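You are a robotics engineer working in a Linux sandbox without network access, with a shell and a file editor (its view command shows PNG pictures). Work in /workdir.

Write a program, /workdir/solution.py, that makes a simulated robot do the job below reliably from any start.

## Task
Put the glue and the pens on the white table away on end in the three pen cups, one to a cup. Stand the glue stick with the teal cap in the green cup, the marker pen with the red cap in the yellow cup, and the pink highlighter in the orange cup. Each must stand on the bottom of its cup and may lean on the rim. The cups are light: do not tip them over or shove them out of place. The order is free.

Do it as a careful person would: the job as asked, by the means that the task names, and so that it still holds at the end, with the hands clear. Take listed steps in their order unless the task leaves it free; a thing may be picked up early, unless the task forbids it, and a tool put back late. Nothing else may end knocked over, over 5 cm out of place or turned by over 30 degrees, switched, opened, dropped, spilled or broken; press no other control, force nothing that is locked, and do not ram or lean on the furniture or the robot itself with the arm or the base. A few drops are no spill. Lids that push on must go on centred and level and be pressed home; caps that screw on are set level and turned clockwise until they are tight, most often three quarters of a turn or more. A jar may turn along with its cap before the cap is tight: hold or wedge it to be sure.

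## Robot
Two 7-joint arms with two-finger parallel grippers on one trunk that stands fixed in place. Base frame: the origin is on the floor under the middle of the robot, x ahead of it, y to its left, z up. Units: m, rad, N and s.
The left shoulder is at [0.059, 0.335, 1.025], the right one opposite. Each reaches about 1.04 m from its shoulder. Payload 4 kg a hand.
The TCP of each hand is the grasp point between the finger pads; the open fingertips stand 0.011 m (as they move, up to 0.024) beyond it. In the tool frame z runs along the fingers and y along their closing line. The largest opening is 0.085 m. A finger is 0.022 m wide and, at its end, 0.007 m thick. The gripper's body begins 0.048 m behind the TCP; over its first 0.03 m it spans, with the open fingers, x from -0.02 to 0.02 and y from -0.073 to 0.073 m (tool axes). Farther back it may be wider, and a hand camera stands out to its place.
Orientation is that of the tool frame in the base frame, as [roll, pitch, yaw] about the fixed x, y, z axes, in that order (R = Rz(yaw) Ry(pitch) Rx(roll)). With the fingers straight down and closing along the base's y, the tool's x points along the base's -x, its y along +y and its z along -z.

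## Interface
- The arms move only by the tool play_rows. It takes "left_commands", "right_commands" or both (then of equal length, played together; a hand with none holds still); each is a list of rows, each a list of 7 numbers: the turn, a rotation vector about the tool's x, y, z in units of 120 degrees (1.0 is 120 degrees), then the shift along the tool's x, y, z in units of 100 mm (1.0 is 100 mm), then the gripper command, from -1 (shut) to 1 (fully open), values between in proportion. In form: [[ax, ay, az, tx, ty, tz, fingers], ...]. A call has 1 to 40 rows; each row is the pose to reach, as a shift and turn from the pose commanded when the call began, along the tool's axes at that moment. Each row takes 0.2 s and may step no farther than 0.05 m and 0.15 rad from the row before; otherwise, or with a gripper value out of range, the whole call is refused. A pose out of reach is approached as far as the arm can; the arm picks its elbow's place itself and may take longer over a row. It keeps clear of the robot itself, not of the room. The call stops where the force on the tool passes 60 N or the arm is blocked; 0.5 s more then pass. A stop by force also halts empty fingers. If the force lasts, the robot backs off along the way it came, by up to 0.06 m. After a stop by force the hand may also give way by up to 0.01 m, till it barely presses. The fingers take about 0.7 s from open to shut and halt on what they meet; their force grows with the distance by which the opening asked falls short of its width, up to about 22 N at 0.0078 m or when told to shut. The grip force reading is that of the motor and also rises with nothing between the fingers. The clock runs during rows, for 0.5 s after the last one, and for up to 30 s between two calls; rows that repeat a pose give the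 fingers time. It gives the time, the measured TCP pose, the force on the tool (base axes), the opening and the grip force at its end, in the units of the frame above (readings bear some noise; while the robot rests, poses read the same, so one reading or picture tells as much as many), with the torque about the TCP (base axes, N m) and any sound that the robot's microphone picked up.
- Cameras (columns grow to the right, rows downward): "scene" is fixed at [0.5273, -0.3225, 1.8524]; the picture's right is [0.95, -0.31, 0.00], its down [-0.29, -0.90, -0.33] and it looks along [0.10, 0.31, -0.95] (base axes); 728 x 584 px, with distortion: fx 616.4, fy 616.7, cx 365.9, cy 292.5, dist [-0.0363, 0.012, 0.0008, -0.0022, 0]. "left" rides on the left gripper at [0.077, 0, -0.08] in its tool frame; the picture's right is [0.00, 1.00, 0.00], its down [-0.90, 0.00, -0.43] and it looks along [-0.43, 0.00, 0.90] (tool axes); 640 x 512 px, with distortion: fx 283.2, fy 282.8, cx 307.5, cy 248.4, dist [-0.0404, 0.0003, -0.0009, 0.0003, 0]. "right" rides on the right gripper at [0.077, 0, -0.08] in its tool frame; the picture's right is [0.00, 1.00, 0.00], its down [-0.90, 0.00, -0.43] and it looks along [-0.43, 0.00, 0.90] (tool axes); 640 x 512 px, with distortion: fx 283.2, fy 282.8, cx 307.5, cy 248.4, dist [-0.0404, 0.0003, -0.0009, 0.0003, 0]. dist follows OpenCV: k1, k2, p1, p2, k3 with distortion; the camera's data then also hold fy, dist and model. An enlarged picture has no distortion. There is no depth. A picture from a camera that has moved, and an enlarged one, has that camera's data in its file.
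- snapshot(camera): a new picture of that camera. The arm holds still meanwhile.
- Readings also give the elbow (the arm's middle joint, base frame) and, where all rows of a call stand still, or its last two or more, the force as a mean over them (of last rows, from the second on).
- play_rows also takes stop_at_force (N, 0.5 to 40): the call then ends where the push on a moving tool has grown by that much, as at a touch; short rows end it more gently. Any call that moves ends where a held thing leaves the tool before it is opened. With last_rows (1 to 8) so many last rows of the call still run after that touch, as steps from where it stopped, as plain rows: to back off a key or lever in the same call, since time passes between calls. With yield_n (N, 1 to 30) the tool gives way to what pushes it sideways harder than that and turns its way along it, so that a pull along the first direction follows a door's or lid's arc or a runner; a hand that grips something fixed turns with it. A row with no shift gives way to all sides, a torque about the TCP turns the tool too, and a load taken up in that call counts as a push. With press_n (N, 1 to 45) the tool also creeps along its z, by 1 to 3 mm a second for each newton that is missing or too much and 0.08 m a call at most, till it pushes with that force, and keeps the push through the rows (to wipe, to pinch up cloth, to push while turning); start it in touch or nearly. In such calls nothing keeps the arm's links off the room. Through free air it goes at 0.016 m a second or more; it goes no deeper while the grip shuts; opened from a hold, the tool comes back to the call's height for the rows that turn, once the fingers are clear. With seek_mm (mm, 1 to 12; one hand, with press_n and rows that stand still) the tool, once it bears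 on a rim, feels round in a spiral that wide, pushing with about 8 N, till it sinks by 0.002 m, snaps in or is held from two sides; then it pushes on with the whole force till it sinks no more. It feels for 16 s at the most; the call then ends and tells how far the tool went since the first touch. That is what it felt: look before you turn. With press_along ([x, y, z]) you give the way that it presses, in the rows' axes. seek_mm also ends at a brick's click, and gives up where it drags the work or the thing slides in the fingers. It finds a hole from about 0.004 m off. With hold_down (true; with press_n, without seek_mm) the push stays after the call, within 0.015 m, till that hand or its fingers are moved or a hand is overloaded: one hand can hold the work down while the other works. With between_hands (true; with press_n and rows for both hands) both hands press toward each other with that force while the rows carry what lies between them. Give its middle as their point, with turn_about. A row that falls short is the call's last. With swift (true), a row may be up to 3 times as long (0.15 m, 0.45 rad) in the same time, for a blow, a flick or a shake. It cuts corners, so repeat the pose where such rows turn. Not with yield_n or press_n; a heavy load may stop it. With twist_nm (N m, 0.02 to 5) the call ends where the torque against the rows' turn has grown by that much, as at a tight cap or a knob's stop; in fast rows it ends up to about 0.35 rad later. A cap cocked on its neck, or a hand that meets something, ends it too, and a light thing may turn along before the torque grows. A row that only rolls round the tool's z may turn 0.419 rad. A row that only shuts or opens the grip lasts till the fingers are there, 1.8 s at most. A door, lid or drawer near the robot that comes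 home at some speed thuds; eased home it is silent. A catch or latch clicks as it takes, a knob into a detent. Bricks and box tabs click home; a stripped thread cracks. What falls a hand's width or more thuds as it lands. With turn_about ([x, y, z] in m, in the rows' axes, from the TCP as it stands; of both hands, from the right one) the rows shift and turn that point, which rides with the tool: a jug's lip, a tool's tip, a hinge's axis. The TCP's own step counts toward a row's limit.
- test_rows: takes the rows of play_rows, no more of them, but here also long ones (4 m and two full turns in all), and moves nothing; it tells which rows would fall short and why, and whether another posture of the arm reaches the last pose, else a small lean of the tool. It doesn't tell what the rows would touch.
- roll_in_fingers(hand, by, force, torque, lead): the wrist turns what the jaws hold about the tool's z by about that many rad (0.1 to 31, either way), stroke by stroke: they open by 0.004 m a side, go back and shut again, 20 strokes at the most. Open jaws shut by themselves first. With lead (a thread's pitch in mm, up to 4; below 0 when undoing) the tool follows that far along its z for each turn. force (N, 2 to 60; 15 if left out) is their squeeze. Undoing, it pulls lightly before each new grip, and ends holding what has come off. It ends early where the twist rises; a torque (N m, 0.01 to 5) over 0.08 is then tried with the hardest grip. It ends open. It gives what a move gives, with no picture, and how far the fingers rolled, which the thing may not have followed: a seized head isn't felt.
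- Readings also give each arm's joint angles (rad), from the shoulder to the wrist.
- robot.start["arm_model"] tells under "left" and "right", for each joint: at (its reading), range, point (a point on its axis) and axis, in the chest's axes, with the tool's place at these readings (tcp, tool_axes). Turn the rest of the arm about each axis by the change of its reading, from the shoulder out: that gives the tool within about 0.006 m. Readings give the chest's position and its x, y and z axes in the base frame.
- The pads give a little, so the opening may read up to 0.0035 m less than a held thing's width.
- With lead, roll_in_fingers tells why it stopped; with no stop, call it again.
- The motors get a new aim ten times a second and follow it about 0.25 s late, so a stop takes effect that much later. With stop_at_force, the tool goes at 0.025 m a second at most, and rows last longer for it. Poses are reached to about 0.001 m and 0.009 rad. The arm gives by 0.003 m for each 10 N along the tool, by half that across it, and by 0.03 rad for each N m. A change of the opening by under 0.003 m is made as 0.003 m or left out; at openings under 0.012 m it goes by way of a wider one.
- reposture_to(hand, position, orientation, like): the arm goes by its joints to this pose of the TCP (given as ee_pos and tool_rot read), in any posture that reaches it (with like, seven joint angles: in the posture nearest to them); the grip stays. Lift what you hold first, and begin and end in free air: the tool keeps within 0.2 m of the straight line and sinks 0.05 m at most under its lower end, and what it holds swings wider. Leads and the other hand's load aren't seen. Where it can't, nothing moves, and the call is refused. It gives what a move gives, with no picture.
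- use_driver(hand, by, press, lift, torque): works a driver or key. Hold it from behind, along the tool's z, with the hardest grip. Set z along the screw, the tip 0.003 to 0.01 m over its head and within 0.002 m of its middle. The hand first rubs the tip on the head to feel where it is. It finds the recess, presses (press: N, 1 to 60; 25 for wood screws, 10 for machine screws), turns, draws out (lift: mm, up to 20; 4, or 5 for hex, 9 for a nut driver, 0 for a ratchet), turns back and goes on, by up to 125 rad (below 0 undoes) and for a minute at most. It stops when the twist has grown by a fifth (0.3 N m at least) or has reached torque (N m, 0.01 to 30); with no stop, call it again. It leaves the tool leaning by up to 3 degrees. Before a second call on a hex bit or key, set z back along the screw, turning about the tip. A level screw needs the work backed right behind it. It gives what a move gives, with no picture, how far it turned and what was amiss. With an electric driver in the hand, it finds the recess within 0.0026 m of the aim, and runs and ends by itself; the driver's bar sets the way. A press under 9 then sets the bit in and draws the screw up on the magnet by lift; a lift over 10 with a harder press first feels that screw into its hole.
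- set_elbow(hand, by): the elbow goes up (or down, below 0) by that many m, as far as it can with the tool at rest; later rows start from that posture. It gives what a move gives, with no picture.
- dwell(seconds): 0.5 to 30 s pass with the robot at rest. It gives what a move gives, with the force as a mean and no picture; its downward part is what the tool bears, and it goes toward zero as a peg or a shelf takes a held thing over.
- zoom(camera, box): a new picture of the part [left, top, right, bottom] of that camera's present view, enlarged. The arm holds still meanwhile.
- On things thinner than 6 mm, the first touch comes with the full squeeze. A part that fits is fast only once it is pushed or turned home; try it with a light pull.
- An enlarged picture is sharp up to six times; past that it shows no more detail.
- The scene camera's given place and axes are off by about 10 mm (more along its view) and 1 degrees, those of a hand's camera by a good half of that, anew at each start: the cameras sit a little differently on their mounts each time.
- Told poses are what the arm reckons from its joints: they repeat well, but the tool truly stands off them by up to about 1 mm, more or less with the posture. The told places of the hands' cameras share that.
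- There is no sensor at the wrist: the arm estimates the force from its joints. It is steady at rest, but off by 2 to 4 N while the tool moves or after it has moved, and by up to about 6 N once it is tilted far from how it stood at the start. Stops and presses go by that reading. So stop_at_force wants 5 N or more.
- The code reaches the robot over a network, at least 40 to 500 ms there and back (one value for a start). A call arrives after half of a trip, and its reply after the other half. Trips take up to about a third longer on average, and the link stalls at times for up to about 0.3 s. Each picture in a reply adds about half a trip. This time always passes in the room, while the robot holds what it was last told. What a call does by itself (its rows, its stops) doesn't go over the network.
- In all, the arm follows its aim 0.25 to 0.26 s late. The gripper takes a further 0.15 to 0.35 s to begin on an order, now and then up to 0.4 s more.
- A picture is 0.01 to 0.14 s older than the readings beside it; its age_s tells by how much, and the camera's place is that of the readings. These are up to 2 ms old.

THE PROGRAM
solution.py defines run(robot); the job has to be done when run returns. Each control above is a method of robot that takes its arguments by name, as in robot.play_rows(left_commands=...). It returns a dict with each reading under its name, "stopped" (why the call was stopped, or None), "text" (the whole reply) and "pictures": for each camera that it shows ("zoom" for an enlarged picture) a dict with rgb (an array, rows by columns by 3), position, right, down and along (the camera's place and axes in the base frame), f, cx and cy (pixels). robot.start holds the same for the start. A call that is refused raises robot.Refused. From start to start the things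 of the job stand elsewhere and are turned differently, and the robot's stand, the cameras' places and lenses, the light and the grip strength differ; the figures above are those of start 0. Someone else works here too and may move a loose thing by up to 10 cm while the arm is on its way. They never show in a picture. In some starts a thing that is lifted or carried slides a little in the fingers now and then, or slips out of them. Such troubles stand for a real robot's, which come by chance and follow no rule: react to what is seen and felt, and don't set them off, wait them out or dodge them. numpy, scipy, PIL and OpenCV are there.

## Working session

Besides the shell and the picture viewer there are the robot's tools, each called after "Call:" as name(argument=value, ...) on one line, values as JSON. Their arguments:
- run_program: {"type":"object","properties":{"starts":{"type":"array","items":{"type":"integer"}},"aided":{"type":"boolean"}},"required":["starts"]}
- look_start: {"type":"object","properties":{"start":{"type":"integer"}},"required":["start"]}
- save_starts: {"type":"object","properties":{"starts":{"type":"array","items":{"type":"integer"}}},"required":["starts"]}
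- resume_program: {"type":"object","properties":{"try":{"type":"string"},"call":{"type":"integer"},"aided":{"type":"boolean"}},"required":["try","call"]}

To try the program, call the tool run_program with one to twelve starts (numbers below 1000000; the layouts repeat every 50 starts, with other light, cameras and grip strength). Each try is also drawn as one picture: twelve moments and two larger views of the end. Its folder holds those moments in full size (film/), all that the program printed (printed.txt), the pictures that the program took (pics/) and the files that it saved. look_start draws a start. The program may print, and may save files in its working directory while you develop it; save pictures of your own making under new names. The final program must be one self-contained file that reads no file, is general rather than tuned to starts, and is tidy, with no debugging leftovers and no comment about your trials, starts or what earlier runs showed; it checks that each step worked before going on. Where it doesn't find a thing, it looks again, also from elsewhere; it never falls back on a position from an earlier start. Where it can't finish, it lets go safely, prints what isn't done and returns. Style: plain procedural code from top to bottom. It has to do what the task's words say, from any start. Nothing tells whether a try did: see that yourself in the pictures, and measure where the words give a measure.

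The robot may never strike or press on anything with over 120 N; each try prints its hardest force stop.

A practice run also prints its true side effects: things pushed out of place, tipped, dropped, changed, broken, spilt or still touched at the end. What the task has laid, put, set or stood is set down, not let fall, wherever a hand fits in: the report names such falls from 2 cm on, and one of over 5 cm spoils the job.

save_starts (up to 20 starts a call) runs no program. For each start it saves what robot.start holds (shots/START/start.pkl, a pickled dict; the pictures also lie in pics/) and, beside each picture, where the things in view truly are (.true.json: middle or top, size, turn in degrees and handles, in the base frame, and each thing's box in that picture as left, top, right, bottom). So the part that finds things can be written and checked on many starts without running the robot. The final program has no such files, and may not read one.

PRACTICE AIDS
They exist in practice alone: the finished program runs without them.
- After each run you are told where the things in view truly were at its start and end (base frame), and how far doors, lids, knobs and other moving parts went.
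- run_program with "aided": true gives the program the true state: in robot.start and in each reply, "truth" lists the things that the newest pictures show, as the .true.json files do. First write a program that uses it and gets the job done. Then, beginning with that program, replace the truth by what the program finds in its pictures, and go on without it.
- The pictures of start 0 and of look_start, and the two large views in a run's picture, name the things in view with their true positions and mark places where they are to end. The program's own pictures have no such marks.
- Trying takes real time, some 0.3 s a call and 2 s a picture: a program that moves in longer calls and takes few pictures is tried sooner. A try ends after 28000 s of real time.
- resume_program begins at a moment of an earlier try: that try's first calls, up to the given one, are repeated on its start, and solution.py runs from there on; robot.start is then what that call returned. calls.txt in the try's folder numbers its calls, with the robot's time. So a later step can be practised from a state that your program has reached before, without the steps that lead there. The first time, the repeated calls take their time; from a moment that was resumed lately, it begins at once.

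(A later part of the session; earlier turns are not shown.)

```bash
cd /workdir && cat solution.py | head -520
```

```text
"""Stands the glue stick, the marker pen and the highlighter in their pen cups."""
import cv2
import numpy as np
from scipy.ndimage import maximum_filter1d
from scipy.optimize import least_squares
from scipy.spatial.transform import Rotation
from scipy.stats import theilslopes

HANDS = ("left", "right")
CAMERAS = ("scene",) + HANDS
JOBS = {"glue stick": "green cup", "marker pen": "yellow cup", "highlighter": "orange cup"}
CUPS = tuple(JOBS.values())
UP = np.array([0.0, 0.0, 1.0])

# The table: its height, the free strip in front of the printers, and the corner that the computer takes up.
TABLE = 0.77
FREE_DEPTH = 0.26
COMPUTER_DEPTH, COMPUTER_SIDE = 0.135, -0.665
HOVER_HEIGHT, FREE_HEIGHT = 0.96, 1.12
CARRY_RISES = (0.015, 0.045, 0.08, 0.113, 0.165)

# The things. A shape lists the coloured parts, each as rings: (place along the axis, radius, share that can show).
CUP_HEIGHT, CUP_RADIUS, CUP_FLOOR = 0.09, 0.033, 0.004
RIM = TABLE + CUP_HEIGHT
LENGTH = {"glue stick": 0.097, "marker pen": 0.135, "highlighter": 0.122, **dict.fromkeys(CUPS, CUP_HEIGHT)}
RADIUS = {"glue stick": 0.0124, "marker pen": 0.0085, "highlighter": 0.008}
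GRIP_DEPTH = {"glue stick": 0.017, "marker pen": 0.040, "highlighter": 0.035}
SHAPE = {"glue stick": [[(0.0108, 0.0118, 0.5), (0.046, 0.0124, 1), (0.0485, 0.0103, 1)],
                        [(-0.0327, 0.012, 0.3), (-0.0292, 0.012, 0.3)]],
         "marker pen": [[(0.0208, 0.0092, 0.5), (0.063, 0.0092, 1), (0.0672, 0.0075, 1)],
                        [(-0.0675, 0.0082, 1), (-0.06, 0.0082, 0.5)]],
         "highlighter": [[(-0.0527, 0.0083, 0.5), (0.015, 0.0083, 0.5)],
                         [(0.019, 0.0088, 0.5), (0.0575, 0.0088, 1), (0.061, 0.0064, 1)]],
         **dict.fromkeys(CUPS, [[(-CUP_HEIGHT / 2, CUP_RADIUS, 1), (CUP_HEIGHT / 2, CUP_RADIUS, 1)]])}
# Hue from and to (degrees), saturation from and to.
COLOUR = {"green cup": (110, 150, 0.28, 1), "yellow cup": (35, 52, 0.45, 1), "orange cup": (12, 29, 0.45, 1),
          "glue stick": (160, 196, 0.22, 1), "marker pen": (-7, 10, 0.36, 1), "highlighter": (-35, -5, 0.17, 0.5)}
BORDER_INSET = 0.6

# The hands. A lookout of the left hand is (lean, heading, x, y, z); the right hand's is its mirror image.
FULL_OPENING = 0.085
PADS = np.array([0.0, 0.0, 0.015])
WRIST_BACK, WRIST_REACH = 0.31, 0.728
REST = (0.7, -0.5, 0.50, 0.36, 1.12)
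LOOKOUTS = ((0.55, -1.2, 0.66, 0.36, 1.06), (0.75, 0.9, 0.63, 0.05, 1.04))
SPARE_LOOKOUTS = ((0.6, 0.0, 0.66, 0.40, 1.06), (0.6, 0.0, 0.66, 0.12, 1.06))
MOST_TRIES = 20


# ---------------------------------------------------------------- geometry and kinematics

def unit(v):
    return v / np.maximum(np.linalg.norm(v, axis=-1, keepdims=True), 1e-9)


def turn(rotvec):
    return Rotation.from_rotvec(rotvec).as_matrix()


def turn_vector(matrix):
    return Rotation.from_matrix(matrix).as_rotvec()


def heading(angle):
    return np.stack([np.cos(angle), np.sin(angle), 0 * angle], -1)


def arm_chain(start, hand):
    model = start["arm_model"][hand]
    axes, origin = np.array(start["chest axes"]).T, np.array(start["chest position"])
    return {"at": np.array(model["at"]), "limit": np.array(model["range"]).T,
            "point": np.array(model["point"]) @ axes.T + origin, "axis": unit(np.array(model["axis"]) @ axes.T),
            "tcp": axes @ model["tcp"] + origin, "tool": axes @ np.array(model["tool_axes"]).T}


def forward(arm, joints):
    """Tool positions, tool axes and Jacobians for a batch of postures."""
    rot, shift, points, axes = np.tile(np.eye(3), (len(joints), 1, 1)), 0.0, [], []
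    for j in range(7):
        points.append(rot @ arm["point"][j] + shift)
        axes.append(rot @ arm["axis"][j])
        rot = rot @ turn(np.outer(joints[:, j] - arm["at"][j], arm["axis"][j]))
        shift = points[-1] - rot @ arm["point"][j]
    pos, points, axes = rot @ arm["tcp"] + shift, np.stack(points, 1), np.stack(axes, 1)
    return pos, rot @ arm["tool"], np.concatenate([np.cross(axes, pos[:, None] - points), 0.3 * axes], 2)


def inverse(arm, joints, pos, rot, steps):
    """Damped least squares from the given postures; also gives what is left of the error."""
    for _ in range(steps):
        p, r, jac = forward(arm, joints)
        error = np.hstack([pos - p, 0.3 * turn_vector(rot @ r.transpose(0, 2, 1))])
        step = (jac @ np.linalg.solve(jac.transpose(0, 2, 1) @ jac + 1e-4 * np.eye(6), error[..., None]))[..., 0]
        joints = joints + step * np.minimum(1, 0.5 / np.abs(step).max(1, keepdims=True).clip(1e-9))
    return joints, np.linalg.norm(error, axis=1)


def posture_cost(arm, joints, error):
    """Low for an elbow-up posture that is clear of the joint limits and of the straight wrist."""
    room = np.minimum(joints - arm["limit"][0], arm["limit"][1] - joints)
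    cost = 4 * (np.maximum(0, 1 - room / 0.45) ** 2).sum(1) + 3 * np.maximum(0, 1 - np.abs(joints[:, 5]) / 0.5) ** 2
    cost += 0.5 * joints[:, 2] ** 2 + 0.5 * (joints[:, 5] < 0)
    return np.where((room.min(1) < 0.04) | (error > 0.004) | (joints[:, 1] < -0.3), np.inf, cost)


def postures(arm, pos, rot):
    """Several postures for each pose: the pose's index, the joints and their cost."""
    seeds = np.array([[0, 0.9, j3, 1.1, j5, j6, 0] for j3 in (-0.5, 0, 0.5) for j5, j6 in ((0, 1), (-1.6, 1), (1.6, 1), (0, -1))])
    index = np.repeat(np.arange(len(pos)), len(seeds))
    joints, error = inverse(arm, np.tile(seeds, (len(pos), 1)), pos[index], rot[index], 25)
    joints = (joints + np.pi) % (2 * np.pi) - np.pi
    return index, joints, posture_cost(arm, joints, error)


def follow(arm, joints, pos, rot):
    """Follows a batch of paths; gives the last postures and the worst cost on the way."""
    worst = np.zeros(len(joints))
    for k in range(pos.shape[1]):
        joints, error = inverse(arm, joints, pos[:, k], rot[:, k], 3)
        worst = np.maximum(worst, posture_cost(arm, joints, error))
    return joints, worst


def blend(rot0, rot1, long_way, count):
    """Orientations between two batches: the tool's z swings straight over while the tool rolls about it."""
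    normal = np.cross(rot0[:, :, 2], rot1[:, :, 2])
    angle = np.arctan2(np.linalg.norm(normal, axis=1), (rot0[:, :, 2] * rot1[:, :, 2]).sum(1))
    swing = unit(normal) * angle[:, None]
    rest = (turn(swing) @ rot0).transpose(0, 2, 1) @ rot1
    roll = np.arctan2(rest[:, 1, 0], rest[:, 0, 0])
    roll = roll - long_way * 2 * np.pi * np.sign(roll)
    rots = [turn(t * swing) @ rot0 @ turn(np.outer(t * roll, UP)) for t in np.linspace(0, 1, count)]
    return np.stack(rots, 1), angle + np.abs(roll)


# ---------------------------------------------------------------- room around the hand

def fingertip(opening):
    """How far the fingertips stand beyond the TCP."""
    return np.sqrt(0.057 ** 2 - (opening / 2 - 0.0055) ** 2) - 0.033


def hand_balls(opening):
    """The hand as balls (x, y, z, radius) in the tool frame."""
    y, z = 500 * opening, 1000 * fingertip(opening)
    side = [(x, y + t, z - back, 0) for x in (-11, 0, 11) for t in (0, 7) for back in (0, 9, 18, 36)]
    side += [(0, y + 7, z - 13, 7), (0, y + 7, z - 26, 7), (-7, y + 7, z - 42, 8), (7, y + 7, z - 42, 8)]
    side += [(0, y + 24 + t * (38 - y), z - 45 - t * (z + 27), 11) for t in np.linspace(0, 1, 5)]
    side += [(-11, y / 2 + 10, -45, 10), (11, y / 2 + 10, -45, 10), (0, 20, -72, 25), (60, 26, -155, 25)]
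    body = [(0, 0, -back, 41) for back in range(115, 300, 30)] + [(0, 0, -310, 52)]
    body += [(-44, 0, -90, 22), (-44, 0, -112, 22), (82, 0, -100, 25), (52, 0, -118, 14), (60, 0, -155, 25)]
    return np.array(side + [(x, -y, z, r) for x, y, z, r in side] + body) / 1000


def item_balls(name, hold):
    """The held thing as balls in the tool frame."""
    foot, down = hold
    back = np.linspace(RADIUS[name], LENGTH[name] - RADIUS[name], 8)
    return np.column_stack([foot - np.outer(back, down), np.full(8, RADIUS[name])])


def carried(balls, pos, rot):
    return balls[:, :3] @ np.swapaxes(rot, -1, -2) + pos[..., None, :]


def table_depth(edge, points):
    """How far behind the table's front edge the points lie."""
    return points[..., 0] - edge[0] - edge[1] * points[..., 1]


def clearance(world, balls, pos, rot, skip):
    """Least gap between the balls and the loose things or the machines on the table, but for those to skip."""
    points = carried(balls, pos, rot)
    depth = np.where("machines" in skip, -1, table_depth(world["edge"], points))
    gap = np.minimum(np.maximum(FREE_DEPTH - depth, points[..., 2] - TABLE - 0.32),
                     np.maximum(COMPUTER_DEPTH - depth, points[..., 1] - COMPUTER_SIDE))
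    for name, cup in JOBS.items():
        if cup in world["pose"] and cup not in skip:
            filled = name in world["done"]
            out = np.linalg.norm(points[..., :2] - world["pose"][cup][0][:2], axis=-1) - CUP_RADIUS
            over = points[..., 2] - (TABLE + CUP_FLOOR + LENGTH[name] if filled else RIM)
            out = out - 0.15 * filled * np.clip(points[..., 2] - RIM, 0, 0.05)
            gap = np.minimum(gap, np.hypot(np.maximum(out, 0), np.maximum(over, 0)) + np.minimum(np.maximum(out, over), 0))
        if name in world["pose"] and name not in skip:
            centre, axis = world["pose"][name]
            half = LENGTH[name] / 2 - RADIUS[name] / 2
            along = np.clip((points - centre) @ axis, -half, half)
            gap = np.minimum(gap, np.linalg.norm(points - centre - along[..., None] * axis, axis=-1) - RADIUS[name])
    return (gap - balls[:, 3]).min(-1)


def gap_cost(gap):
    return np.where(gap < 0.003, np.inf, 6 * np.maximum(0, 1 - gap / 0.025) ** 2)


def reach_cost(arm, pos, rot):
    """The cost of reaching a pose and rising straight up from it."""
    cost = 0
    for rise in (0, 0.12):
        spare = WRIST_REACH - np.linalg.norm(pos + rise * UP - WRIST_BACK * rot[..., 2] - arm["point"][1], axis=-1)
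        cost = cost + np.where(spare < 0, np.inf, 2 * np.maximum(0, 1 - spare / 0.03) ** 2)
    return cost


# ---------------------------------------------------------------- choosing how to take and set a thing

def upright(pose):
    return pose[1][2] > 0.5


def grasp(name, pose, style):
    """Tool pose, hold and opening for a style of grip.

    The hold is the thing's far end (its foot) and the way to that end, in the tool frame. Of the style, "end" tells which
    end is the foot, "place" how far from the other end the pads begin, "pitch" the fingers' angle from square across the
    thing to along it, "side" whether the camera is on the foot's side, and "spare" how much wider than the thing they open.
    For an upright thing "angle" is the hand's heading. For a lying one it is the skew that the closing fingers take out by
    turning the thing, and "roll" leans the hand sideways.
    """
    centre, axis = pose
    tip, sin, cos = fingertip(2 * RADIUS[name]), np.sin(style["pitch"]), np.cos(style["pitch"])
    pivot = centre - style["end"] * axis * (LENGTH[name] / 2 - style["place"])
    opening = 2 * RADIUS[name] + style["spare"]
    if upright(pose):
        down, across, deep = -UP, heading(style["angle"]), (tip - 0.007) * cos
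    else:
        down = turn(style["angle"] * UP) @ (style["end"] * axis)
        across = turn(style["roll"] * down) @ -UP
        deep = tip * cos + 0.011 * sin - RADIUS[name] + 0.002 + (opening / 2 + 0.002) * abs(style["roll"])
    z, x = sin * down + cos * across, style["side"] * (cos * down - sin * across)
    rot = np.column_stack([x, np.cross(z, x), z])
    pos = pivot - (tip * sin - 0.011 * cos) * down - deep * across
    foot = pivot + (LENGTH[name] - style["place"]) * down
    return pos, rot, (rot.T @ (foot - pos), rot.T @ down), opening


def grip_style(end, place, pitch, spare, angle=0, side=1, roll=0):
    return {"end": end, "place": place, "pitch": np.radians(pitch), "spare": spare, "angle": np.radians(angle), "side": side,
            "roll": np.radians(roll)}


def cup_place(name, pitch):
    """The place for the pads that keeps the fingers out of the cup's way."""
    return GRIP_DEPTH[name] - 0.022 * np.cos(np.radians(pitch))


def grip_styles(name, pose, for_cup):
    """All styles of grip for a thing, each with a cost for being awkward."""
    if upright(pose):
        return [(grip_style(-1, cup_place(name, pitch), pitch, 0.035, angle, side), ((90 - pitch) / 30) ** 2)
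                for pitch in (90, 80, 70, 60, 50) for side in (1, -1) for angle in range(0, 360, 20)]
    if for_cup:
        return [(grip_style(end, cup_place(name, pitch), pitch, 0.024 + abs(skew) / 1900, skew),
                 ((pitch - 45) / 18) ** 2 + abs(skew) / 4 + 2 * (name == "glue stick" and end > 0))
                for end in (1, -1) for pitch in (25, 35, 45, 55) for skew in range(-40, 41, 10)]
    fits = [(0.024 + abs(skew) / 1900, skew, 0) for skew in range(-48, 49, 12)]
    fits += [(0.012, 0, roll) for roll in (-24, -15, 0, 15, 24)]
    return [(grip_style(end, place, pitch, spare, skew, 1, roll),
             4 * abs(place / LENGTH[name] - 0.45) + abs(skew) / 8 + (roll / 11) ** 2 + (spare < 0.02))
            for end in (1, -1) for pitch in (0, 10, 20, 35, 50) for spare, skew, roll in fits
            for place in np.linspace(0.007 if pitch else -0.008, LENGTH[name] - 0.012, 6)]


def grasp_cost(world, hand, name, style, leeway=0):
    """The cost of the grip: for the reach, the room round the open hand, and the room for the thing to turn in."""
    pos, rot, hold, opening = grasp(name, world["pose"][name], style)
    cost = reach_cost(world["arm"][hand], pos, rot)
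    if np.isfinite(cost):
        cost = cost + gap_cost(clearance(world, hand_balls(opening), pos, rot, (name,)) + leeway)
    if np.isfinite(cost) and style["angle"] and not upright(world["pose"][name]):
        turning = [grasp(name, world["pose"][name], {**style, "angle": share * style["angle"]})[:2] for share in (0, 0.5, 1)]
        gaps = clearance(world, item_balls(name, hold), *map(np.array, zip(*turning)), (name,))
        cost = cost + gap_cost(gaps[1:].min() + max(0, 0.005 - gaps[0]) + leeway)
    return cost


def tool_for(hold, goals):
    """Tool poses that bring the held thing to the goals: its foot, the way to its foot and the fingers' closing line."""
    own = np.column_stack([np.cross([0, 1, 0], hold[1]), [0, 1, 0], hold[1]])
    rot = np.stack([np.cross(goals["side"], goals["down"]), goals["side"], goals["down"]], -1) @ own.T
    return goals["foot"] - rot @ hold[0], rot


def cup_goals(world, name):
    side = heading(np.radians(np.arange(0, 360, 12)))
    return {"foot": np.append(world["pose"][JOBS[name]][0][:2], TABLE + CUP_FLOOR), "down": -UP + 0 * side, "side": side,
            "cost": 0, "skip": (name, JOBS[name])}


def goal_costs(world, hand, name, hold, goals):
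    pos, rot = tool_for(hold, goals)
    gap = clearance(world, hand_balls(2 * RADIUS[name] + 0.012), pos, rot, goals["skip"])
    return goals["cost"] + gap_cost(gap) + reach_cost(world["arm"][hand], pos, rot)


def table_goals(world, name):
    """Roomy spots on the table from where a hand can take the thing to its cup."""
    pose = world["pose"][name]
    grid = np.meshgrid((0.07, 0.10, 0.13), np.arange(-0.45, 0.46, 0.05), np.radians(np.arange(0, 360, 30)))
    depth, y, angle = (a.ravel() for a in grid)
    centre = np.column_stack([world["edge"][0] + world["edge"][1] * y + depth, y, pose[0][2] + 0 * y])
    down = -UP + 0 * centre if upright(pose) else heading(angle)
    side = heading(angle - np.pi / 2)
    goals, reverse = ({"foot": centre + way * LENGTH[name] / 2, "down": way, "side": sign * side, "cost": 0, "skip": (name,)}
                      for sign, way in ((1, down), (-1, down if upright(pose) else -down)))
    pitch = 80 if upright(pose) else 45
    hold = grasp(name, pose, grip_style(-1, cup_place(name, pitch), pitch, 0))[2]
    cost = np.full(len(y), np.inf)
    for hand in HANDS:
        onward = np.minimum(*(goal_costs(world, hand, name, hold, g) for g in (goals, reverse)))
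        cost = np.minimum(cost, onward + goal_costs(world, hand, name, hold, cup_goals(world, name)).min())
    pos, rot = tool_for(hold, goals)
    cost += gap_cost(clearance(world, item_balls(name, hold), pos, rot, (name,)) / 2 - 0.005)
    cost += 150 * np.maximum(0, 0.04 - depth + np.abs(down[:, 0]) * LENGTH[name] / 2)
    distance = np.linalg.norm(centre - pose[0], axis=1)
    cost += 12 * distance + np.where((distance < 0.04) & (np.abs(down @ pose[1]) > 0.9), np.inf, 0)
    best = np.argsort(cost)[:60]
    return {**goals, "cost": cost[best], **{key: goals[key][best] for key in ("foot", "down", "side")}}


def lifted(world, name, hold, pos, rot):
    """The tool's place with the thing just off the table, and drawn back from the printers as far as there is need and room."""
    balls = item_balls(name, hold)
    back = max(0, (table_depth(world["edge"], carried(balls, pos, rot)) + balls[:, 3]).max() - FREE_DEPTH + 0.015)
    places = pos + np.linspace([0, 0, CARRY_RISES[0]], [-back, 0, CARRY_RISES[0]], 8)
    gaps = clearance(world, np.vstack([hand_balls(2 * RADIUS[name]), balls]), places, rot, (name, "machines"))
    return places[np.append(gaps[1:] < min(gaps[0], 0.008) - 1e-4, True).argmax()]


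def routes(world, name, start, ends):
    """Two ways for the thing's middle to each end, with costs: the straight one, and the one where a fall does least harm."""
    t, bends = np.linspace(0, 1, 16)[:, None], np.reshape(np.meshgrid(*[np.linspace(-0.2, 0.2, 9)] * 2), (2, -1))
    ways = start + t * (ends[:, None, None] - start) + (3 * t * (1 - t) * np.hstack([1 - t, t]) @ bends).T[..., None] * [1, 0, 0]
    away = {cup: np.linalg.norm(ways[..., :2] - world["pose"][cup][0][:2], axis=-1) for cup in CUPS if cup in world["pose"]}
    raised, depth = 1.0 * (np.min(list(away.values()), 0) < 0.075), table_depth(world["edge"], ways)
    harm = 0.1 + (0.2 + raised) * (np.exp((0.06 - depth) / 0.03) + np.exp((depth - 0.21) / 0.02))
    harm += sum(away[cup] < 0.06 for cup in away if cup != JOBS[name])
    travel = np.linalg.norm(np.gradient(ways[..., :2], axis=-2), axis=-1) + CUP_HEIGHT * np.abs(np.gradient(raised, axis=-1))
    risk = (harm * travel).sum(-1)
    chosen = np.arange(len(ends))[:, None], np.column_stack([np.full(len(ends), risk.shape[1] // 2), risk.argmin(1)])
    return ways[chosen], np.log(risk[chosen] / risk.min(1, keepdims=True)) * 3


def carries(world, hand, name, hold, pos, rot, joints, goals):
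    """Paths of the held thing to above a goal and down onto it, each with its cost, the best first.

    They keep low, and rise only over what is in the way.
    """
    cost = goal_costs(world, hand, name, hold, goals)
    usable, long_way, bent = np.reshape(np.meshgrid(np.flatnonzero(np.isfinite(cost)), (0, 1), (0, 1)), (3, -1))
    if not len(usable):
        return []
    (end_pos, end_rot), cost = (a[usable] for a in tool_for(hold, goals)), cost[usable]
    rots, turned = blend(np.tile(rot, (len(cost), 1, 1)), end_rot, long_way, 16)
    middle, balls = hold[0] - hold[1] * LENGTH[name] / 2, np.vstack([hand_balls(2 * RADIUS[name]), item_balls(name, hold)])
    ends, which = np.unique((end_pos + end_rot @ middle).round(4), axis=0, return_inverse=True)
    way, risk = (a[which.ravel(), bent] for a in routes(world, name, pos + rot @ middle, ends))
    path = way - rots @ middle
    path[..., 2] += TABLE - (carried(balls, path, rots)[..., 2] - balls[:, 3]).min(-1)
    gaps = np.array([clearance(world, balls, path + rise * UP, rots, (name,)) for rise in CARRY_RISES])
    wanted = np.minimum(0.02, clearance(world, balls, pos, rot, (name,)) - 0.001 + 0.002 * np.arange(16))
    level = maximum_filter1d((gaps < np.minimum(wanted, gaps[-1] - 0.002)).sum(0), 3)
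    gap, rise = np.take_along_axis(gaps, level[None], 0)[0], np.take(CARRY_RISES, level)
    cost = cost + risk + gap_cost(np.where(gap < wanted, gap, 1).min(1)) + 0.3 * turned + 10 * rise.mean(1)
    path[..., 2] += rise
    path = np.concatenate([path, (path[:, -1:] + end_pos[:, None]) / 2, end_pos[:, None]], 1)
    rots = np.concatenate([rots, rots[:, -1:], rots[:, -1:]], 1)
    cost += follow(world["arm"][hand], np.tile(joints, (len(cost), 1)), path, rots)[1]
    return [(cost[i], list(zip(path[i], rots[i]))) for i in np.argsort(cost)[:12] if np.isfinite(cost[i])]


def plans_for(world, name, for_cup):
    """Ways to take the thing and to stand it in its cup, or else to move it to a handier spot; the best first."""
    plans, pose = [], world["pose"][name]
    goals = cup_goals(world, name) if for_cup else table_goals(world, name)
    for hand in HANDS:
        arm, picks = world["arm"][hand], []
        for style, cost in grip_styles(name, pose, for_cup):
            cost += grasp_cost(world, hand, name, style)
            if np.isfinite(cost):
                pos, rot, hold, _ = grasp(name, pose, style)
                picks.append((cost, goal_costs(world, hand, name, hold, goals).min(), style, pos, rot, hold))
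        picks = sorted((p for p in picks if np.isfinite(p[1])), key=lambda p: p[0] + p[1])[:150]
        if not picks:
            continue
        index, joints, posture = postures(arm, np.array([p[3] for p in picks]), np.array([p[4] for p in picks]))
        rank, tried = posture + np.array([p[0] + p[1] for p in picks])[index], []
        for k in np.argsort(rank):
            cost, _, style, pos, rot, hold = picks[index[k]]
            kind = (style["end"], style["pitch"], style["roll"])
            if not np.isfinite(rank[k]) or len(tried) >= 12:
                break
            if (kind, index[k], joints[k, 5] > 0) in tried or sum(kind == old[0] for old in tried) >= 3:
                continue
            tried.append((kind, index[k], joints[k, 5] > 0))
            ways = carries(world, hand, name, hold, lifted(world, name, hold, pos, rot), rot, joints[k], goals)
            if ways:
                plans.append({"cost": cost + posture[k] + ways[0][0], "name": name, "hand": hand, "style": style,
                              "joints": joints[k], "paths": [path for _, path in ways], "goals": goals, "for cup": for_cup})
    return sorted(plans, key=lambda p: p["cost"])


# ---------------------------------------------------------------- seeing

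def develop(camera, picture):
    """A view: the picture without distortion, white-balanced and split into blobs of each thing's colour."""
    lens = np.array([[picture["f"], 0, picture["cx"]], [0, picture.get("fy", picture["f"]), picture["cy"]], [0, 0, 1]])
    rgb = cv2.undistort(picture["rgb"], lens, np.array(picture.get("dist", np.zeros(5))))
    rgb = cv2.GaussianBlur(rgb.astype(np.float32), (3, 3), 0)
    pale = np.vstack([rgb[rgb.min(2) >= 0.68 * rgb.max(2)], np.float32([[200, 200, 200]])])
    white = np.median(pale[pale.min(1) >= 0.8 * np.percentile(pale.min(1), 97)], 0).clip(1)
    hue, saturation, value = cv2.split(cv2.cvtColor(rgb / white, cv2.COLOR_RGB2HSV))
    view = {"camera": camera, "lens": lens, "size": np.array(hue.shape[::-1]), "position": np.array(picture["position"]),
            "axes": np.column_stack([picture[k] for k in ("right", "down", "along")]),
            "white": (value > 0.6) & (saturation < 0.12), "blobs": {}, "away": {}}
    for name, (first, last, least, most) in COLOUR.items():
        mask = ((hue - first) % 360 < last - first) & (saturation > least) & (saturation <= most) & (value > 0.08)
        contours = cv2.findContours(mask.astype(np.uint8), cv2.RETR_EXTERNAL, cv2.CHAIN_APPROX_NONE)[0]
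        contours = sorted((c for c in contours if cv2.contourArea(c) >= 4), key=cv2.contourArea, reverse=True)
        view["blobs"][name] = [outer_border(c) for c in contours[:20]]
        blank = np.ones(mask.shape, np.uint8)
        for contour in contours[:20]:
            cv2.fillConvexPoly(blank, cv2.convexHull(contour), 0)
        view["away"][name] = cv2.distanceTransform(blank, cv2.DIST_L2, 3)
    return view


def outer_border(contour):
    hull = cv2.convexHull(contour)
    return np.array([p for p in contour[:, 0].tolist() if cv2.pointPolygonTest(hull, p, True) < 1], float)


def remounted(view, error):
    """The view with its camera shifted and turned by the error of its mount."""
    return {**view, "position": view["position"] + view["axes"] @ error[:3], "axes": view["axes"] @ turn(error[3:])}


def project(view, points):
    seen = (points - view["position"]) @ view["axes"] @ view["lens"].T
    return seen[..., :2] / np.maximum(seen[..., 2:], 0.01)


def in_frame(view, pixels):
    return ((pixels > 1) & (pixels < view["size"] - 2)).all(-1)


def point_at(view, pixel, height):
    ray = view["axes"] @ np.linalg.solve(view["lens"], np.append(pixel, 1))
    return view["position"] + ray * (height - view["position"][2]) / min(ray[2], -1e-3)


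def grain(view, point):
    """The length on the table that one pixel covers at that point."""
    sight = view["position"] - point
    return sight @ sight / max(sight[2], 0.01) / view["lens"][0, 0]


def outlines(view, name, pose):
    """The convex outline that each coloured part of the thing would have in the view."""
    centre, axis = pose
    across = unit(np.cross(axis, view["position"] - centre))
    facing, result = np.cross(across, axis), []
    for rings in SHAPE[name]:
        place, radius, share = np.array(rings).T[..., None, None]
        angle = share * np.linspace(-np.pi, np.pi, 25)[:, None]
        flat = project(view, centre + place * axis + radius * (np.cos(angle) * facing + np.sin(angle) * across)).reshape(-1, 2)
        result.append(flat[cv2.convexHull(flat.astype(np.float32), returnPoints=False)[:, 0]])
    return result


def misfit(view, name, pose, border):
    """How many pixels each border point lies outside the thing's outlines (below zero: inside)."""
    gaps = []
    for corners in outlines(view, name, pose):
        sides = np.roll(corners, -1, 0) - corners
        long = np.linalg.norm(sides, axis=1) > 1e-3
        normals = unit(sides[long, ::-1] * [1, -1])
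        gaps.append((border @ normals.T - (corners[long] * normals).sum(1)).max(1, initial=-999))
    return np.min(gaps, 0) + BORDER_INSET


def tempered(gaps, scale):
    """Misfits for least squares, with little weight on those far beyond the scale."""
    return scale * np.sign(gaps) * np.sqrt(np.log1p((gaps / scale) ** 2) * 40 / len(gaps))


def match(view, name, pose):
    """Compares the thing at that pose with the blobs that lie on it.

    Gives their border, the shares of it that are on the thing's outline and beyond it, and the share of the outline that shows.
    A part that is only a few pixels long counts for less in that share.
    """
    blobs, nothing = view["blobs"][name], {"border": [], "on": 0, "beyond": 1, "shown": 0}
    if not blobs or (pose[0] - view["position"]) @ view["axes"][:, 2] < 0.03:
        return nothing
    scale = view["lens"][0, 0] / np.linalg.norm(pose[0] - view["position"])
    slack = 1.5 + 0.0015 * scale
    border, owner = np.vstack(blobs), np.repeat(np.arange(len(blobs)), [len(b) for b in blobs])
    gaps = misfit(view, name, pose, border)
    keep = np.isin(owner, owner[gaps < slack]) & in_frame(view, border)
    if keep.sum() < 15:
        return nothing
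    samples = []
    for rings, corners in zip(SHAPE[name], outlines(view, name, pose)):
        closed, spacing = np.vstack([corners, corners[:1]]), max(1, 6 / (scale * (rings[-1][0] - rings[0][0])))
        length = np.append(0, np.cumsum(np.linalg.norm(np.diff(closed, axis=0), axis=1)))
        samples.append(np.column_stack([np.interp(np.arange(0, length[-1] + 1, spacing), length, column) for column in closed.T]))
    samples = np.vstack(samples)
    column, row = np.round(samples[in_frame(view, samples)]).astype(int).T
    return {"border": border[keep][::1 + keep.sum() // 120], "on": np.mean(np.abs(gaps[keep]) < slack),
            "beyond": np.mean(gaps[keep] > slack), "shown": np.sum(view["away"][name][row, column] < slack) / len(samples)}


def fit(view, name, pose_of, guess, spread):
    """Moves the thing onto its blobs. pose_of makes a pose of the figures, which are expected within spread of the guess."""
    def strain(figures, border, scale):
        return np.append(tempered(misfit(view, name, pose_of(figures), border), scale), (figures - guess) / spread)

    figures, spread = np.array(guess, float), np.array(spread)
    for scale in (4, 1):
```

```bash
cd /workdir && cat solution.py | tail -n +521
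```

```text
        border = match(view, name, pose_of(figures))["border"]
        if len(border):
            figures = least_squares(strain, figures, args=(border, scale), x_scale=spread, ftol=1e-4, max_nfev=20).x
    return figures, match(view, name, pose_of(figures))


def resting(name, lying, figures):
    """The pose of a thing on the table, from its x, y and heading."""
    if lying:
        return np.append(figures[:2], TABLE + RADIUS[name]), heading(figures[2])
    return np.append(figures[:2], TABLE + LENGTH[name] / 2), UP


def resting_figures(pose):
    return np.append(pose[0][:2], np.arctan2(pose[1][1], pose[1][0]))


def over_table(view, edge, spot):
    """Tells whether the spot lies over the free strip of the table, and near enough to be made out."""
    return -0.02 < table_depth(edge, spot) < 0.33 and abs(spot[1]) < 0.7 and grain(view, spot) < 0.0045


def locate(view, name, edge, known=None, enough=0.62):
    """The thing's pose on the table, or None. A part of it must show at the known pose, or enough of it elsewhere."""
    best, found = enough, None
    if known is not None:
        lying = not upright(known)
        figures, result = fit(view, name, lambda f: resting(name, lying, f), resting_figures(known), (0.004, 0.004, 0.08))
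        if (np.linalg.norm(figures[:2] - known[0][:2]) < 0.012 and result["beyond"] < 0.15 and result["on"] > 0.5
                and result["shown"] > (0.2 if name in CUPS else 0.45)):
            best, found = max(best, result["on"] * result["shown"] + 0.04), resting(name, lying, figures)
    place = np.mean(SHAPE[name][0], 0)[0]
    for blob in view["blobs"][name][:4]:
        for lying in (False, True) if name == "glue stick" else (name in JOBS,):
            spot = point_at(view, blob.mean(0), TABLE + (RADIUS[name] if lying else LENGTH[name] / 2 + place))
            if not over_table(view, edge, spot):
                continue
            angles = np.radians(np.arange(0, 360, 15)) if lying else np.zeros(1)
            guesses = [np.append((spot - lying * place * heading(angle))[:2], angle) for angle in angles]
            guesses.sort(key=lambda g: -match(view, name, resting(name, lying, g))["shown"])
            for guess in guesses[:3]:
                figures, result = fit(view, name, lambda f: resting(name, lying, f), guess, (0.05, 0.05, 1))
                if result["on"] * result["shown"] > best:
                    best, found = result["on"] * result["shown"], resting(name, lying, figures)
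    return found


def front_edge(views):
    """The table's front edge, where the floor gives way to white, as x at y = 0 and its slope."""
    xs, ys, found = np.arange(0.4, 0.9, 0.002), np.arange(-0.5, 0.5, 0.02), []
    for view in views:
        pixels = project(view, np.stack(np.broadcast_arrays(xs, ys[:, None], TABLE), -1))
        inside = in_frame(view, pixels)
        column, row = np.round(np.where(inside[..., None], pixels, 0)).astype(int).transpose(2, 0, 1)
        step = cv2.filter2D(np.where(inside, 2.0 * view["white"][row, column] - 1, 0), -1, np.repeat([[-1.0, 1.0]], 20, 1))
        found += [(xs[s.argmax()], y) for y, s in zip(ys, step) if s.max() > 36]
    return tuple(theilslopes(*np.array(found).T, method="joint"))[1::-1] if len(found) > 20 else None


def mount_errors(views, edge):
    """How each camera sits on its mount, from making all the views agree on where the things are."""
    sightings, first = [], {}
    for name in COLOUR:
        seen = [(view, pose) for view in views for pose in [locate(view, name, edge)] if pose is not None]
        if len(seen) > 1:
            middle = np.median([pose[0] for _, pose in seen], 0)
            seen = [(view, pose) for view, pose in seen if np.linalg.norm(pose[0] - middle) < 0.05]
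        if len(seen) > 1:
            first[name] = min(seen, key=lambda s: grain(s[0], middle))[1]
            sightings += [(view, name, match(view, name, pose)["border"]) for view, pose in seen]
    spread = np.repeat([0.012, 0.016] + [0.005, 0.008] * 2, 3)

    def disagreement(figures, scale):
        errors = dict(zip(CAMERAS, figures[:18].reshape(3, 6)))
        poses = {name: resting(name, not upright(first[name]), f) for name, f in zip(first, figures[18:].reshape(-1, 3))}
        return np.concatenate([2 * figures[:18] / spread] + [
            tempered(misfit(remounted(view, errors[view["camera"]]), name, poses[name], border), scale)
            for view, name, border in sightings])

    figures = np.append(np.zeros(18), [resting_figures(pose) for pose in first.values()])
    for scale in (10, 1.5):
        figures = least_squares(disagreement, figures, args=(scale,), x_scale=0.01, ftol=1e-4, max_nfev=15).x
    return dict(zip(CAMERAS, figures[:18].reshape(3, 6)))


def shifted(hold, figures):
    """The hold after the thing has slid along itself, across itself and sideways, and swung between the pads."""
    foot, down = hold
    swing = turn(np.array([0, figures[3], 0]))
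    slide = figures[0] * down + figures[1] * np.cross([0, 1, 0], down) + [0, figures[2], 0]
    return PADS + swing @ (foot - PADS + slide), swing @ down


def seen_hold(view, name, hold, end, pos, rot):
    """How the thing sits in the fingers, as the hand's own camera shows it, or None."""
    def pose_of(figures):
        foot, down = shifted(hold, figures)
        return pos + rot @ (foot - down * LENGTH[name] / 2), end * rot @ down

    figures, result = fit(view, name, pose_of, np.zeros(4), (0.004, 0.001, 0.002, 0.15))
    return shifted(hold, figures * [1, 1, 0, 1]) if result["on"] * result["shown"] > 0.4 else None


def shows_in_cup(view, name, cup):
    """Tells whether the thing's colour, or the glue stick's white foot, shows in the mouth of the cup."""
    top = np.append(cup[0][:2], TABLE + LENGTH[name] - 0.01)
    if any(np.linalg.norm(point_at(view, blob.mean(0), top[2]) - top) < 0.045 for blob in view["blobs"][name]):
        return True
    mouth = project(view, top + np.sqrt(np.linspace(0, 1, 100))[:, None] * heading(2.4 * np.arange(100)) * 0.022)
    if name != "glue stick" or not in_frame(view, mouth).all():
        return False
    column, row = np.round(mouth).astype(int).T
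    return 0.1 < view["white"][row, column].mean() < 0.6


# ---------------------------------------------------------------- moving

def tool_pose(world, hand):
    reading = world["reading"]
    return np.array(reading[hand + "_ee_pos"]), Rotation.from_euler("xyz", reading[hand + "_tool_rot"]).as_matrix()


def finger_gap(world, hand):
    return world["reading"][hand + "_gripper_width"]


def rows_for(world, hand, path):
    pos, rot = tool_pose(world, hand)
    grip = float(np.clip(2 * world["opening"][hand] / FULL_OPENING - 1, -1, 1))
    return {hand + "_commands": [(turn_vector(rot.T @ r) / np.radians(120)).tolist() + (rot.T @ (p - pos) / 0.1).tolist() + [grip]
                                 for p, r in path]}


def can_follow(world, hand, path):
    return "would fall short" not in world["robot"].test_rows(**rows_for(world, hand, path))["text"]


def move(world, hand, path, step=0.03, **guard):
    """Takes the tool through the poses; tells whether it got to the last one."""
    (pos, rot), poses = tool_pose(world, hand), []
    for p, r in path:
        twist = turn_vector(rot.T @ r)
        count = max(1, int(np.ceil(max(np.linalg.norm(p - pos) / step, np.linalg.norm(twist) / 0.13))))
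        poses += [(pos + (p - pos) * k / count, rot @ turn(twist * k / count)) for k in range(1, count + 1)]
        pos, rot = p, r
    for first in range(0, len(poses), 40):
        rows = poses[first:first + 40]
        world["reading"] = world["robot"].play_rows(**rows_for(world, hand, rows), **guard)
        if world["reading"]["stopped"] or np.linalg.norm(tool_pose(world, hand)[0] - rows[-1][0]) > 0.006:
            return False
    return True


def set_fingers(world, hand, opening):
    world["opening"][hand] = opening
    move(world, hand, [tool_pose(world, hand)] * 3)


def overhead(world, hand, pos, rot):
    """A place in free air, above the given one but within easy reach and well off the printers."""
    top = np.array([pos[0] - max(0, table_depth(world["edge"], pos) - 0.12), pos[1], FREE_HEIGHT])
    wrist = top - WRIST_BACK * rot[:, 2] - world["arm"][hand]["point"][1]
    excess = np.linalg.norm(wrist[:2]) - np.sqrt(0.68 ** 2 - wrist[2] ** 2)
    return top - max(excess, 0) * unit(wrist * [1, 1, 0])


def reposture(world, hand, pos, rot, joints):
    """Goes by the joints through free air; tells whether the arm got there."""
    robot, angles = world["robot"], Rotation.from_matrix(rot).as_euler("xyz")
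    try:
        world["reading"] = robot.reposture_to(hand=hand, position=pos.tolist(), orientation=angles.tolist(), like=joints.tolist())
    except robot.Refused:
        return False
    return np.linalg.norm(tool_pose(world, hand)[0] - pos) < 0.01


def stand_at(world, hand, lookout):
    """Takes the empty hand to a lookout, by its joints or else straight; tells whether it got there."""
    mirror = 1 if hand == "left" else -1
    lean, ahead, pos = lookout[0], heading(mirror * lookout[1]), np.array(lookout[2:]) * [1, mirror, 1]
    z, x = np.sin(lean) * ahead - np.cos(lean) * UP, np.cos(lean) * ahead + np.sin(lean) * UP
    rot = np.column_stack([x, np.cross(z, x), z])
    _, joints, cost = postures(world["arm"][hand], pos[None], rot[None])
    if any(reposture(world, hand, pos, rot, joints[k]) for k in np.argsort(cost)[:6:2]):
        return True
    return can_follow(world, hand, [(pos, rot)]) and move(world, hand, [(pos, rot)])


def withdraw(world, hand):
    """Takes the empty hand straight up, opens it and brings it to rest."""
    pos, rot = tool_pose(world, hand)
    if pos[2] < HOVER_HEIGHT + 0.03:
        move(world, hand, [(np.append(pos[:2], max(pos[2] + 0.11, HOVER_HEIGHT)), rot)], step=0.02)
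    world["opening"][hand] = FULL_OPENING
    move(world, hand, [(overhead(world, hand, pos, rot), rot)])
    stand_at(world, hand, REST)


# ---------------------------------------------------------------- looking about

def apart(name, pose, other):
    """How far the thing's ends lie apart in the two poses."""
    return np.linalg.norm(pose[0] - other[0]) + LENGTH[name] / 2 * np.linalg.norm(np.cross(pose[1], other[1]))


def agrees(view, name, pose, known):
    """Tells whether both poses are there, and the same as far as the view can tell."""
    return pose is not None and known is not None and apart(name, pose, known) < 0.004 + 3 * grain(view, pose[0])


def photograph(world, camera):
    return develop(camera, world["robot"].snapshot(camera=camera)["pictures"][camera])


def enlarge(world, view, spot):
    """An enlarged view of what lies round that spot, from a camera that hasn't moved since the given view."""
    middle, half = project(view, spot), 0.13 * view["lens"][0, 0] / np.linalg.norm(spot - view["position"])
    box = np.clip(np.append(middle - half, middle + half), 0, np.tile(view["size"], 2))
    picture = world["robot"].zoom(camera=view["camera"], box=box.tolist())["pictures"]["zoom"]
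    return remounted(develop(view["camera"], picture), world["mount"][view["camera"]])


def sighting(world, view, name, live):
    """The thing's pose on the table as the view shows it, or None. In a live view, news is settled by an enlarged picture."""
    known = world["pose"].get(name)
    pose = locate(view, name, world["edge"], known)
    if live and name in JOBS and not agrees(view, name, pose, known):
        spots = [(point_at(view, blob.mean(0), TABLE + RADIUS[name]), len(blob)) for blob in view["blobs"][name][:4]]
        spots = [s for s, size in spots if over_table(view, world["edge"], s) and size * grain(view, s) > 0.03]
        if spots and grain(view, spots[0]) > 0.001:
            pose = locate(enlarge(world, view, spots[0]), name, world["edge"], known, 0.55)
    if pose is None:
        return None
    behind = point_at(view, project(view, pose[0] + np.mean(SHAPE[name][0], 0)[0] * pose[1]), RIM)
    cups = [world["pose"][cup][0] for cup in CUPS if cup != name and cup in world["pose"]]
    return None if any(np.linalg.norm((p - cup)[:2]) < CUP_RADIUS for p in (pose[0], behind) for cup in cups) else pose


def observe(world, view, live):
    """Brings the known poses up to date, and notes in the view what it shows on the table and in the cups."""
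    view["on table"], view["in cup"] = set(), set()
    for name in COLOUR:
        if name == world["held"]:
            continue
        if JOBS.get(name) in world["pose"] and shows_in_cup(view, name, world["pose"][JOBS[name]]):
            view["in cup"].add(name)
            if name in world["done"]:
                continue
        pose = sighting(world, view, name, live)
        if pose is None:
            continue
        view["on table"].add(name)
        world["done"].discard(name)
        if not agrees(view, name, pose, world["pose"].get(name)) or grain(view, pose[0]) <= world["grain"][name]:
            world["pose"][name], world["grain"][name] = pose, grain(view, pose[0])
    return view


def look(world, camera):
    return observe(world, remounted(photograph(world, camera), world["mount"][camera]), True)


def look_for(world, hand, names):
    """Looks for things with the hand's camera, then with the others; gives the first view and whether all showed."""
    views, missing = [], set(names)
    for camera in sorted(CAMERAS, key=lambda camera: camera != hand):
        views.append(look(world, camera))
        missing -= views[-1]["on table"]
        if not missing:
            break
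    return views[0], not missing


def survey(world):
    """Views the table from several places to find its edge, the errors of the cameras' mounts and the things."""
    views = [develop(camera, picture) for camera, picture in world["robot"].start["pictures"].items()]
    for hand in HANDS:
        stand_at(world, hand, REST)
    for lookouts in (LOOKOUTS, SPARE_LOOKOUTS):
        for hand in HANDS:
            views += [photograph(world, hand) for lookout in lookouts + (REST,) if stand_at(world, hand, lookout)]
        views.append(photograph(world, "scene"))
        world["edge"] = front_edge(views)
        if world["edge"] is not None:
            break
    else:
        print("The table could not be made out.")
        return False
    world["mount"] = mount_errors(views, world["edge"])
    views = [remounted(view, world["mount"][view["camera"]]) for view in views]
    world["edge"] = front_edge(views) or world["edge"]
    for view in views:
        observe(world, view, False)
    return True


def look_around(world):
    """Looks from more and more places until all things are accounted for; gives those that stand or lie on the table."""
    found, in_cup = set(), []
    farther = [(hand, lookout) for lookout in LOOKOUTS + SPARE_LOOKOUTS for hand in HANDS]
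    for camera, lookout in [(camera, None) for camera in CAMERAS] + farther:
        if lookout is None or stand_at(world, camera, lookout):
            view = look(world, camera)
            found |= view["on table"]
            in_cup += view["in cup"]
        if lookout is not None:
            stand_at(world, camera, REST)
        stowed = {name for name in JOBS if name not in found and in_cup.count(name) >= (1 if name in world["done"] else 4)}
        if found | stowed == set(COLOUR):
            break
    world["done"] = stowed
    for name in stowed:
        world["pose"].pop(name, None)
    return found


# ---------------------------------------------------------------- the job

def next_plans(world, found):
    """Plans for the next move, the best first: a thing that is easy to put away, or else one to bring to a handier spot."""
    def weighed(name, for_cup):
        before = [plan for plan in world["tried"] if plan["name"] == name and plan["for cup"] == for_cup]
        plans = plans_for(world, name, for_cup)
        for plan in plans:
            plan["cost"] += 2 * sum((plan["hand"], plan["style"]) == (old["hand"], old["style"]) for old in before)
            plan["cost"] += 0 if for_cup else 9 + 4 * len(before)
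        return sorted(plans, key=lambda plan: plan["cost"])

    todo = [name for name, cup in JOBS.items()
            if {name, cup} <= found and sum(plan["name"] == name for plan in world["tried"]) < MOST_TRIES]
    hard = []
    for name in todo:
        plans = weighed(name, True)
        if plans and plans[0]["cost"] < 9:
            return plans
        hard += plans
    return sorted(hard + [plan for name in todo for plan in weighed(name, False)], key=lambda plan: plan["cost"])


def go_above(world, plan):
    """Brings the hand above the thing; tells whether the arm can follow the plan from there."""
    hand = plan["hand"]
    pos, rot = grasp(plan["name"], world["pose"][plan["name"]], plan["style"])[:2]
    top = overhead(world, hand, pos, rot)
    joints = follow(world["arm"][hand], plan["joints"][None], np.linspace(pos, top, 6)[None], np.tile(rot, (1, 6, 1, 1)))[0][0]
    down = [(np.append(pos[:2], HOVER_HEIGHT), rot), (pos, rot)]
    return reposture(world, hand, top, rot, joints) and any(can_follow(world, hand, down + path) for path in plan["paths"][:6])


def descend(world, hand, pos, rot):
    """Moves over a place and gently down to it; tells whether nothing was in the way."""
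    above = np.append(pos[:2], tool_pose(world, hand)[0][2])
    move(world, hand, [(above, rot), (pos, rot)], step=0.005, stop_at_force=12)
    return np.linalg.norm(tool_pose(world, hand)[0] - pos) < 0.005


def pick_up(world, plan):
    """Goes down onto the thing, looking at it twice on the way, and grips it; gives the style of the grip, or None."""
    name, hand, style = plan["name"], plan["hand"], plan["style"]
    pos, rot, _, opening = grasp(name, world["pose"][name], style)
    world["opening"][hand] = opening
    free = move(world, hand, [(np.append(pos[:2], HOVER_HEIGHT), rot)])
    for rise in (0.025, 0):
        old = world["pose"][name]
        if not free:
            break
        if not look_for(world, hand, [name])[1] or apart(name, old, world["pose"][name]) > 0.025:
            print("The", name, "is not where it was.")
            return None
        style = {**style, "end": style["end"] * np.sign(old[1] @ world["pose"][name][1])}
        if not np.isfinite(grasp_cost(world, hand, name, style, 0.002)):
            print("The", name, "needs another grip than planned.")
            return None
        pos, rot = grasp(name, world["pose"][name], style)[:2]
        free = descend(world, hand, pos + rise * UP, rot)
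    if not free:
        print("The hand met something on its way to the", name + ".")
        return None
    set_fingers(world, hand, 0)
    if abs(finger_gap(world, hand) - 2 * RADIUS[name]) > 0.005:
        print("The fingers missed the", name + ".")
        set_fingers(world, hand, opening)
        return None
    return style


def still_holds(world, hand):
    return finger_gap(world, hand) > RADIUS[world["held"]] and "left the tool" not in (world["reading"]["stopped"] or "")


def checked_hold(world, plan, view, hold, end):
    """The hold as the view shows it, or None if the thing sits too badly to be stood in its cup."""
    seen = seen_hold(view, plan["name"], hold, end, *tool_pose(world, plan["hand"]))
    if seen is None:
        return hold if plan["name"] in world["put back"] else None
    if seen[1] @ hold[1] < np.cos(0.45) or seen[1][2] < 0.25:
        return None
    slid = seen[0] - hold[0]
    return seen if np.linalg.norm(np.cross(slid, hold[1])) > 0.005 or abs(slid @ hold[1]) > 0.008 else hold


def lower(world, hand, pos, rot):
    """Lowers the held thing till it bears on something; tells whether that is at the expected height."""
    descend(world, hand, pos + CARRY_RISES[0] * UP, rot)
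    for _ in range(2):
        if still_holds(world, hand) and 0.004 < tool_pose(world, hand)[0][2] - pos[2] < 0.025:
            move(world, hand, [(pos - 0.01 * UP, rot)], step=0.0015, stop_at_force=6)
    return tool_pose(world, hand)[0][2] - pos[2] < 0.012


def set_down(world, plan, pos, rot):
    """Lowers the thing onto its goal and lets go; if it doesn't stand as it should, raises it again. Tells which."""
    hand, cup = plan["hand"], JOBS[plan["name"]]
    height, old = tool_pose(world, hand)[0][2], world["pose"][cup]
    stands = lower(world, hand, pos, rot)
    if not still_holds(world, hand):
        return False
    if stands and plan["for cup"]:
        stands = look_for(world, hand, [cup])[1] and apart(cup, old, world["pose"][cup]) < 0.01
    if stands:
        set_fingers(world, hand, finger_gap(world, hand) + 0.008)
    else:
        move(world, hand, [(np.append(pos[:2], height), rot)], step=0.01)
    return stands


def put_back(world, hand, trail):
    """Takes the held thing back the way that it came and sets it down where it was; tells whether it stayed in the grip."""
    move(world, hand, [(pos + 0.01 * UP, rot) for pos, rot in trail[:0:-1]])
    if not still_holds(world, hand):
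        return False
    move(world, hand, trail[:1], step=0.003, stop_at_force=8)
    set_fingers(world, hand, finger_gap(world, hand) + 0.012)
    return True


def carry(world, plan, style):
    """Lifts the gripped thing and sets it down at its goal, checking on the way how it sits and that the goal is still there."""
    name, hand, cup = plan["name"], plan["hand"], JOBS[plan["name"]]
    hold, (pos, rot) = grasp(name, world["pose"].pop(name), style)[2], tool_pose(world, hand)
    trail = [(pos, rot), (lifted(world, name, hold, pos, rot), rot)]
    move(world, hand, trail[1:], step=0.008)
    for _ in range(6):
        if not still_holds(world, hand):
            break
        travelled = len(trail) > 2
        view, in_sight = look_for(world, hand, [cup] if travelled else list(world["pose"]))
        (pos, rot), goals = tool_pose(world, hand), plan["goals"]
        if plan["for cup"]:
            hold, goals = checked_hold(world, plan, view, hold, style["end"]), cup_goals(world, name)
        if hold is None:
            break
        end_pos, end_rot = tool_for(hold, goals)
        off = np.linalg.norm(end_pos[:, :2] - pos[:2], axis=1) + 0.1 * np.linalg.norm(turn_vector(rot.T @ end_rot), axis=1)
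        off[~np.isfinite(goal_costs(world, hand, name, hold, goals))] = np.inf
        if off.min() > 0.025:
            ways = carries(world, hand, name, hold, pos, rot, np.array(world["reading"][hand + "_joint angles"]), goals)
            path = next((path for _, path in ways if can_follow(world, hand, path)), None)
            if path is None:
                break
            arrived = move(world, hand, path[:-2])
            trail += path[:1 + np.argmin([np.linalg.norm(p - tool_pose(world, hand)[0]) for p, _ in path[:-2]])]
            if not arrived:
                break
        elif (in_sight or not plan["for cup"]) and set_down(world, plan, end_pos[off.argmin()], end_rot[off.argmin()]):
            if plan["for cup"]:
                world["done"].add(name)
            return
    if still_holds(world, hand) and put_back(world, hand, trail):
        print("The", name, "could not be set down at its goal and is back on the table.")
        world["put back"].add(name)
    else:
        print("The", name, "slipped out of the fingers.")


def attempt(world, plans):
    """Carries out the first of the plans that the arm can follow, and brings the hand back to rest."""
    for plan in plans[:3]:
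        world["tried"].append(plan)
        if go_above(world, plan):
            style = pick_up(world, plan)
            if style is not None:
                world["held"] = plan["name"]
                carry(world, plan, style)
                world["held"] = None
            withdraw(world, plan["hand"])
            return
        stand_at(world, plan["hand"], REST)


def run(robot):
    world = {"robot": robot, "reading": robot.start, "arm": {hand: arm_chain(robot.start, hand) for hand in HANDS},
             "opening": dict.fromkeys(HANDS, FULL_OPENING), "pose": {}, "grain": {}, "held": None,
             "done": set(), "put back": set(), "tried": []}
    plans = next_plans(world, look_around(world)) if survey(world) else []
    while plans:
        attempt(world, plans)
        plans = next_plans(world, look_around(world))
    for name, cup in JOBS.items():
        print("The", name, "stands in the" if name in world["done"] else "has NOT been put into the", cup + ".")
```

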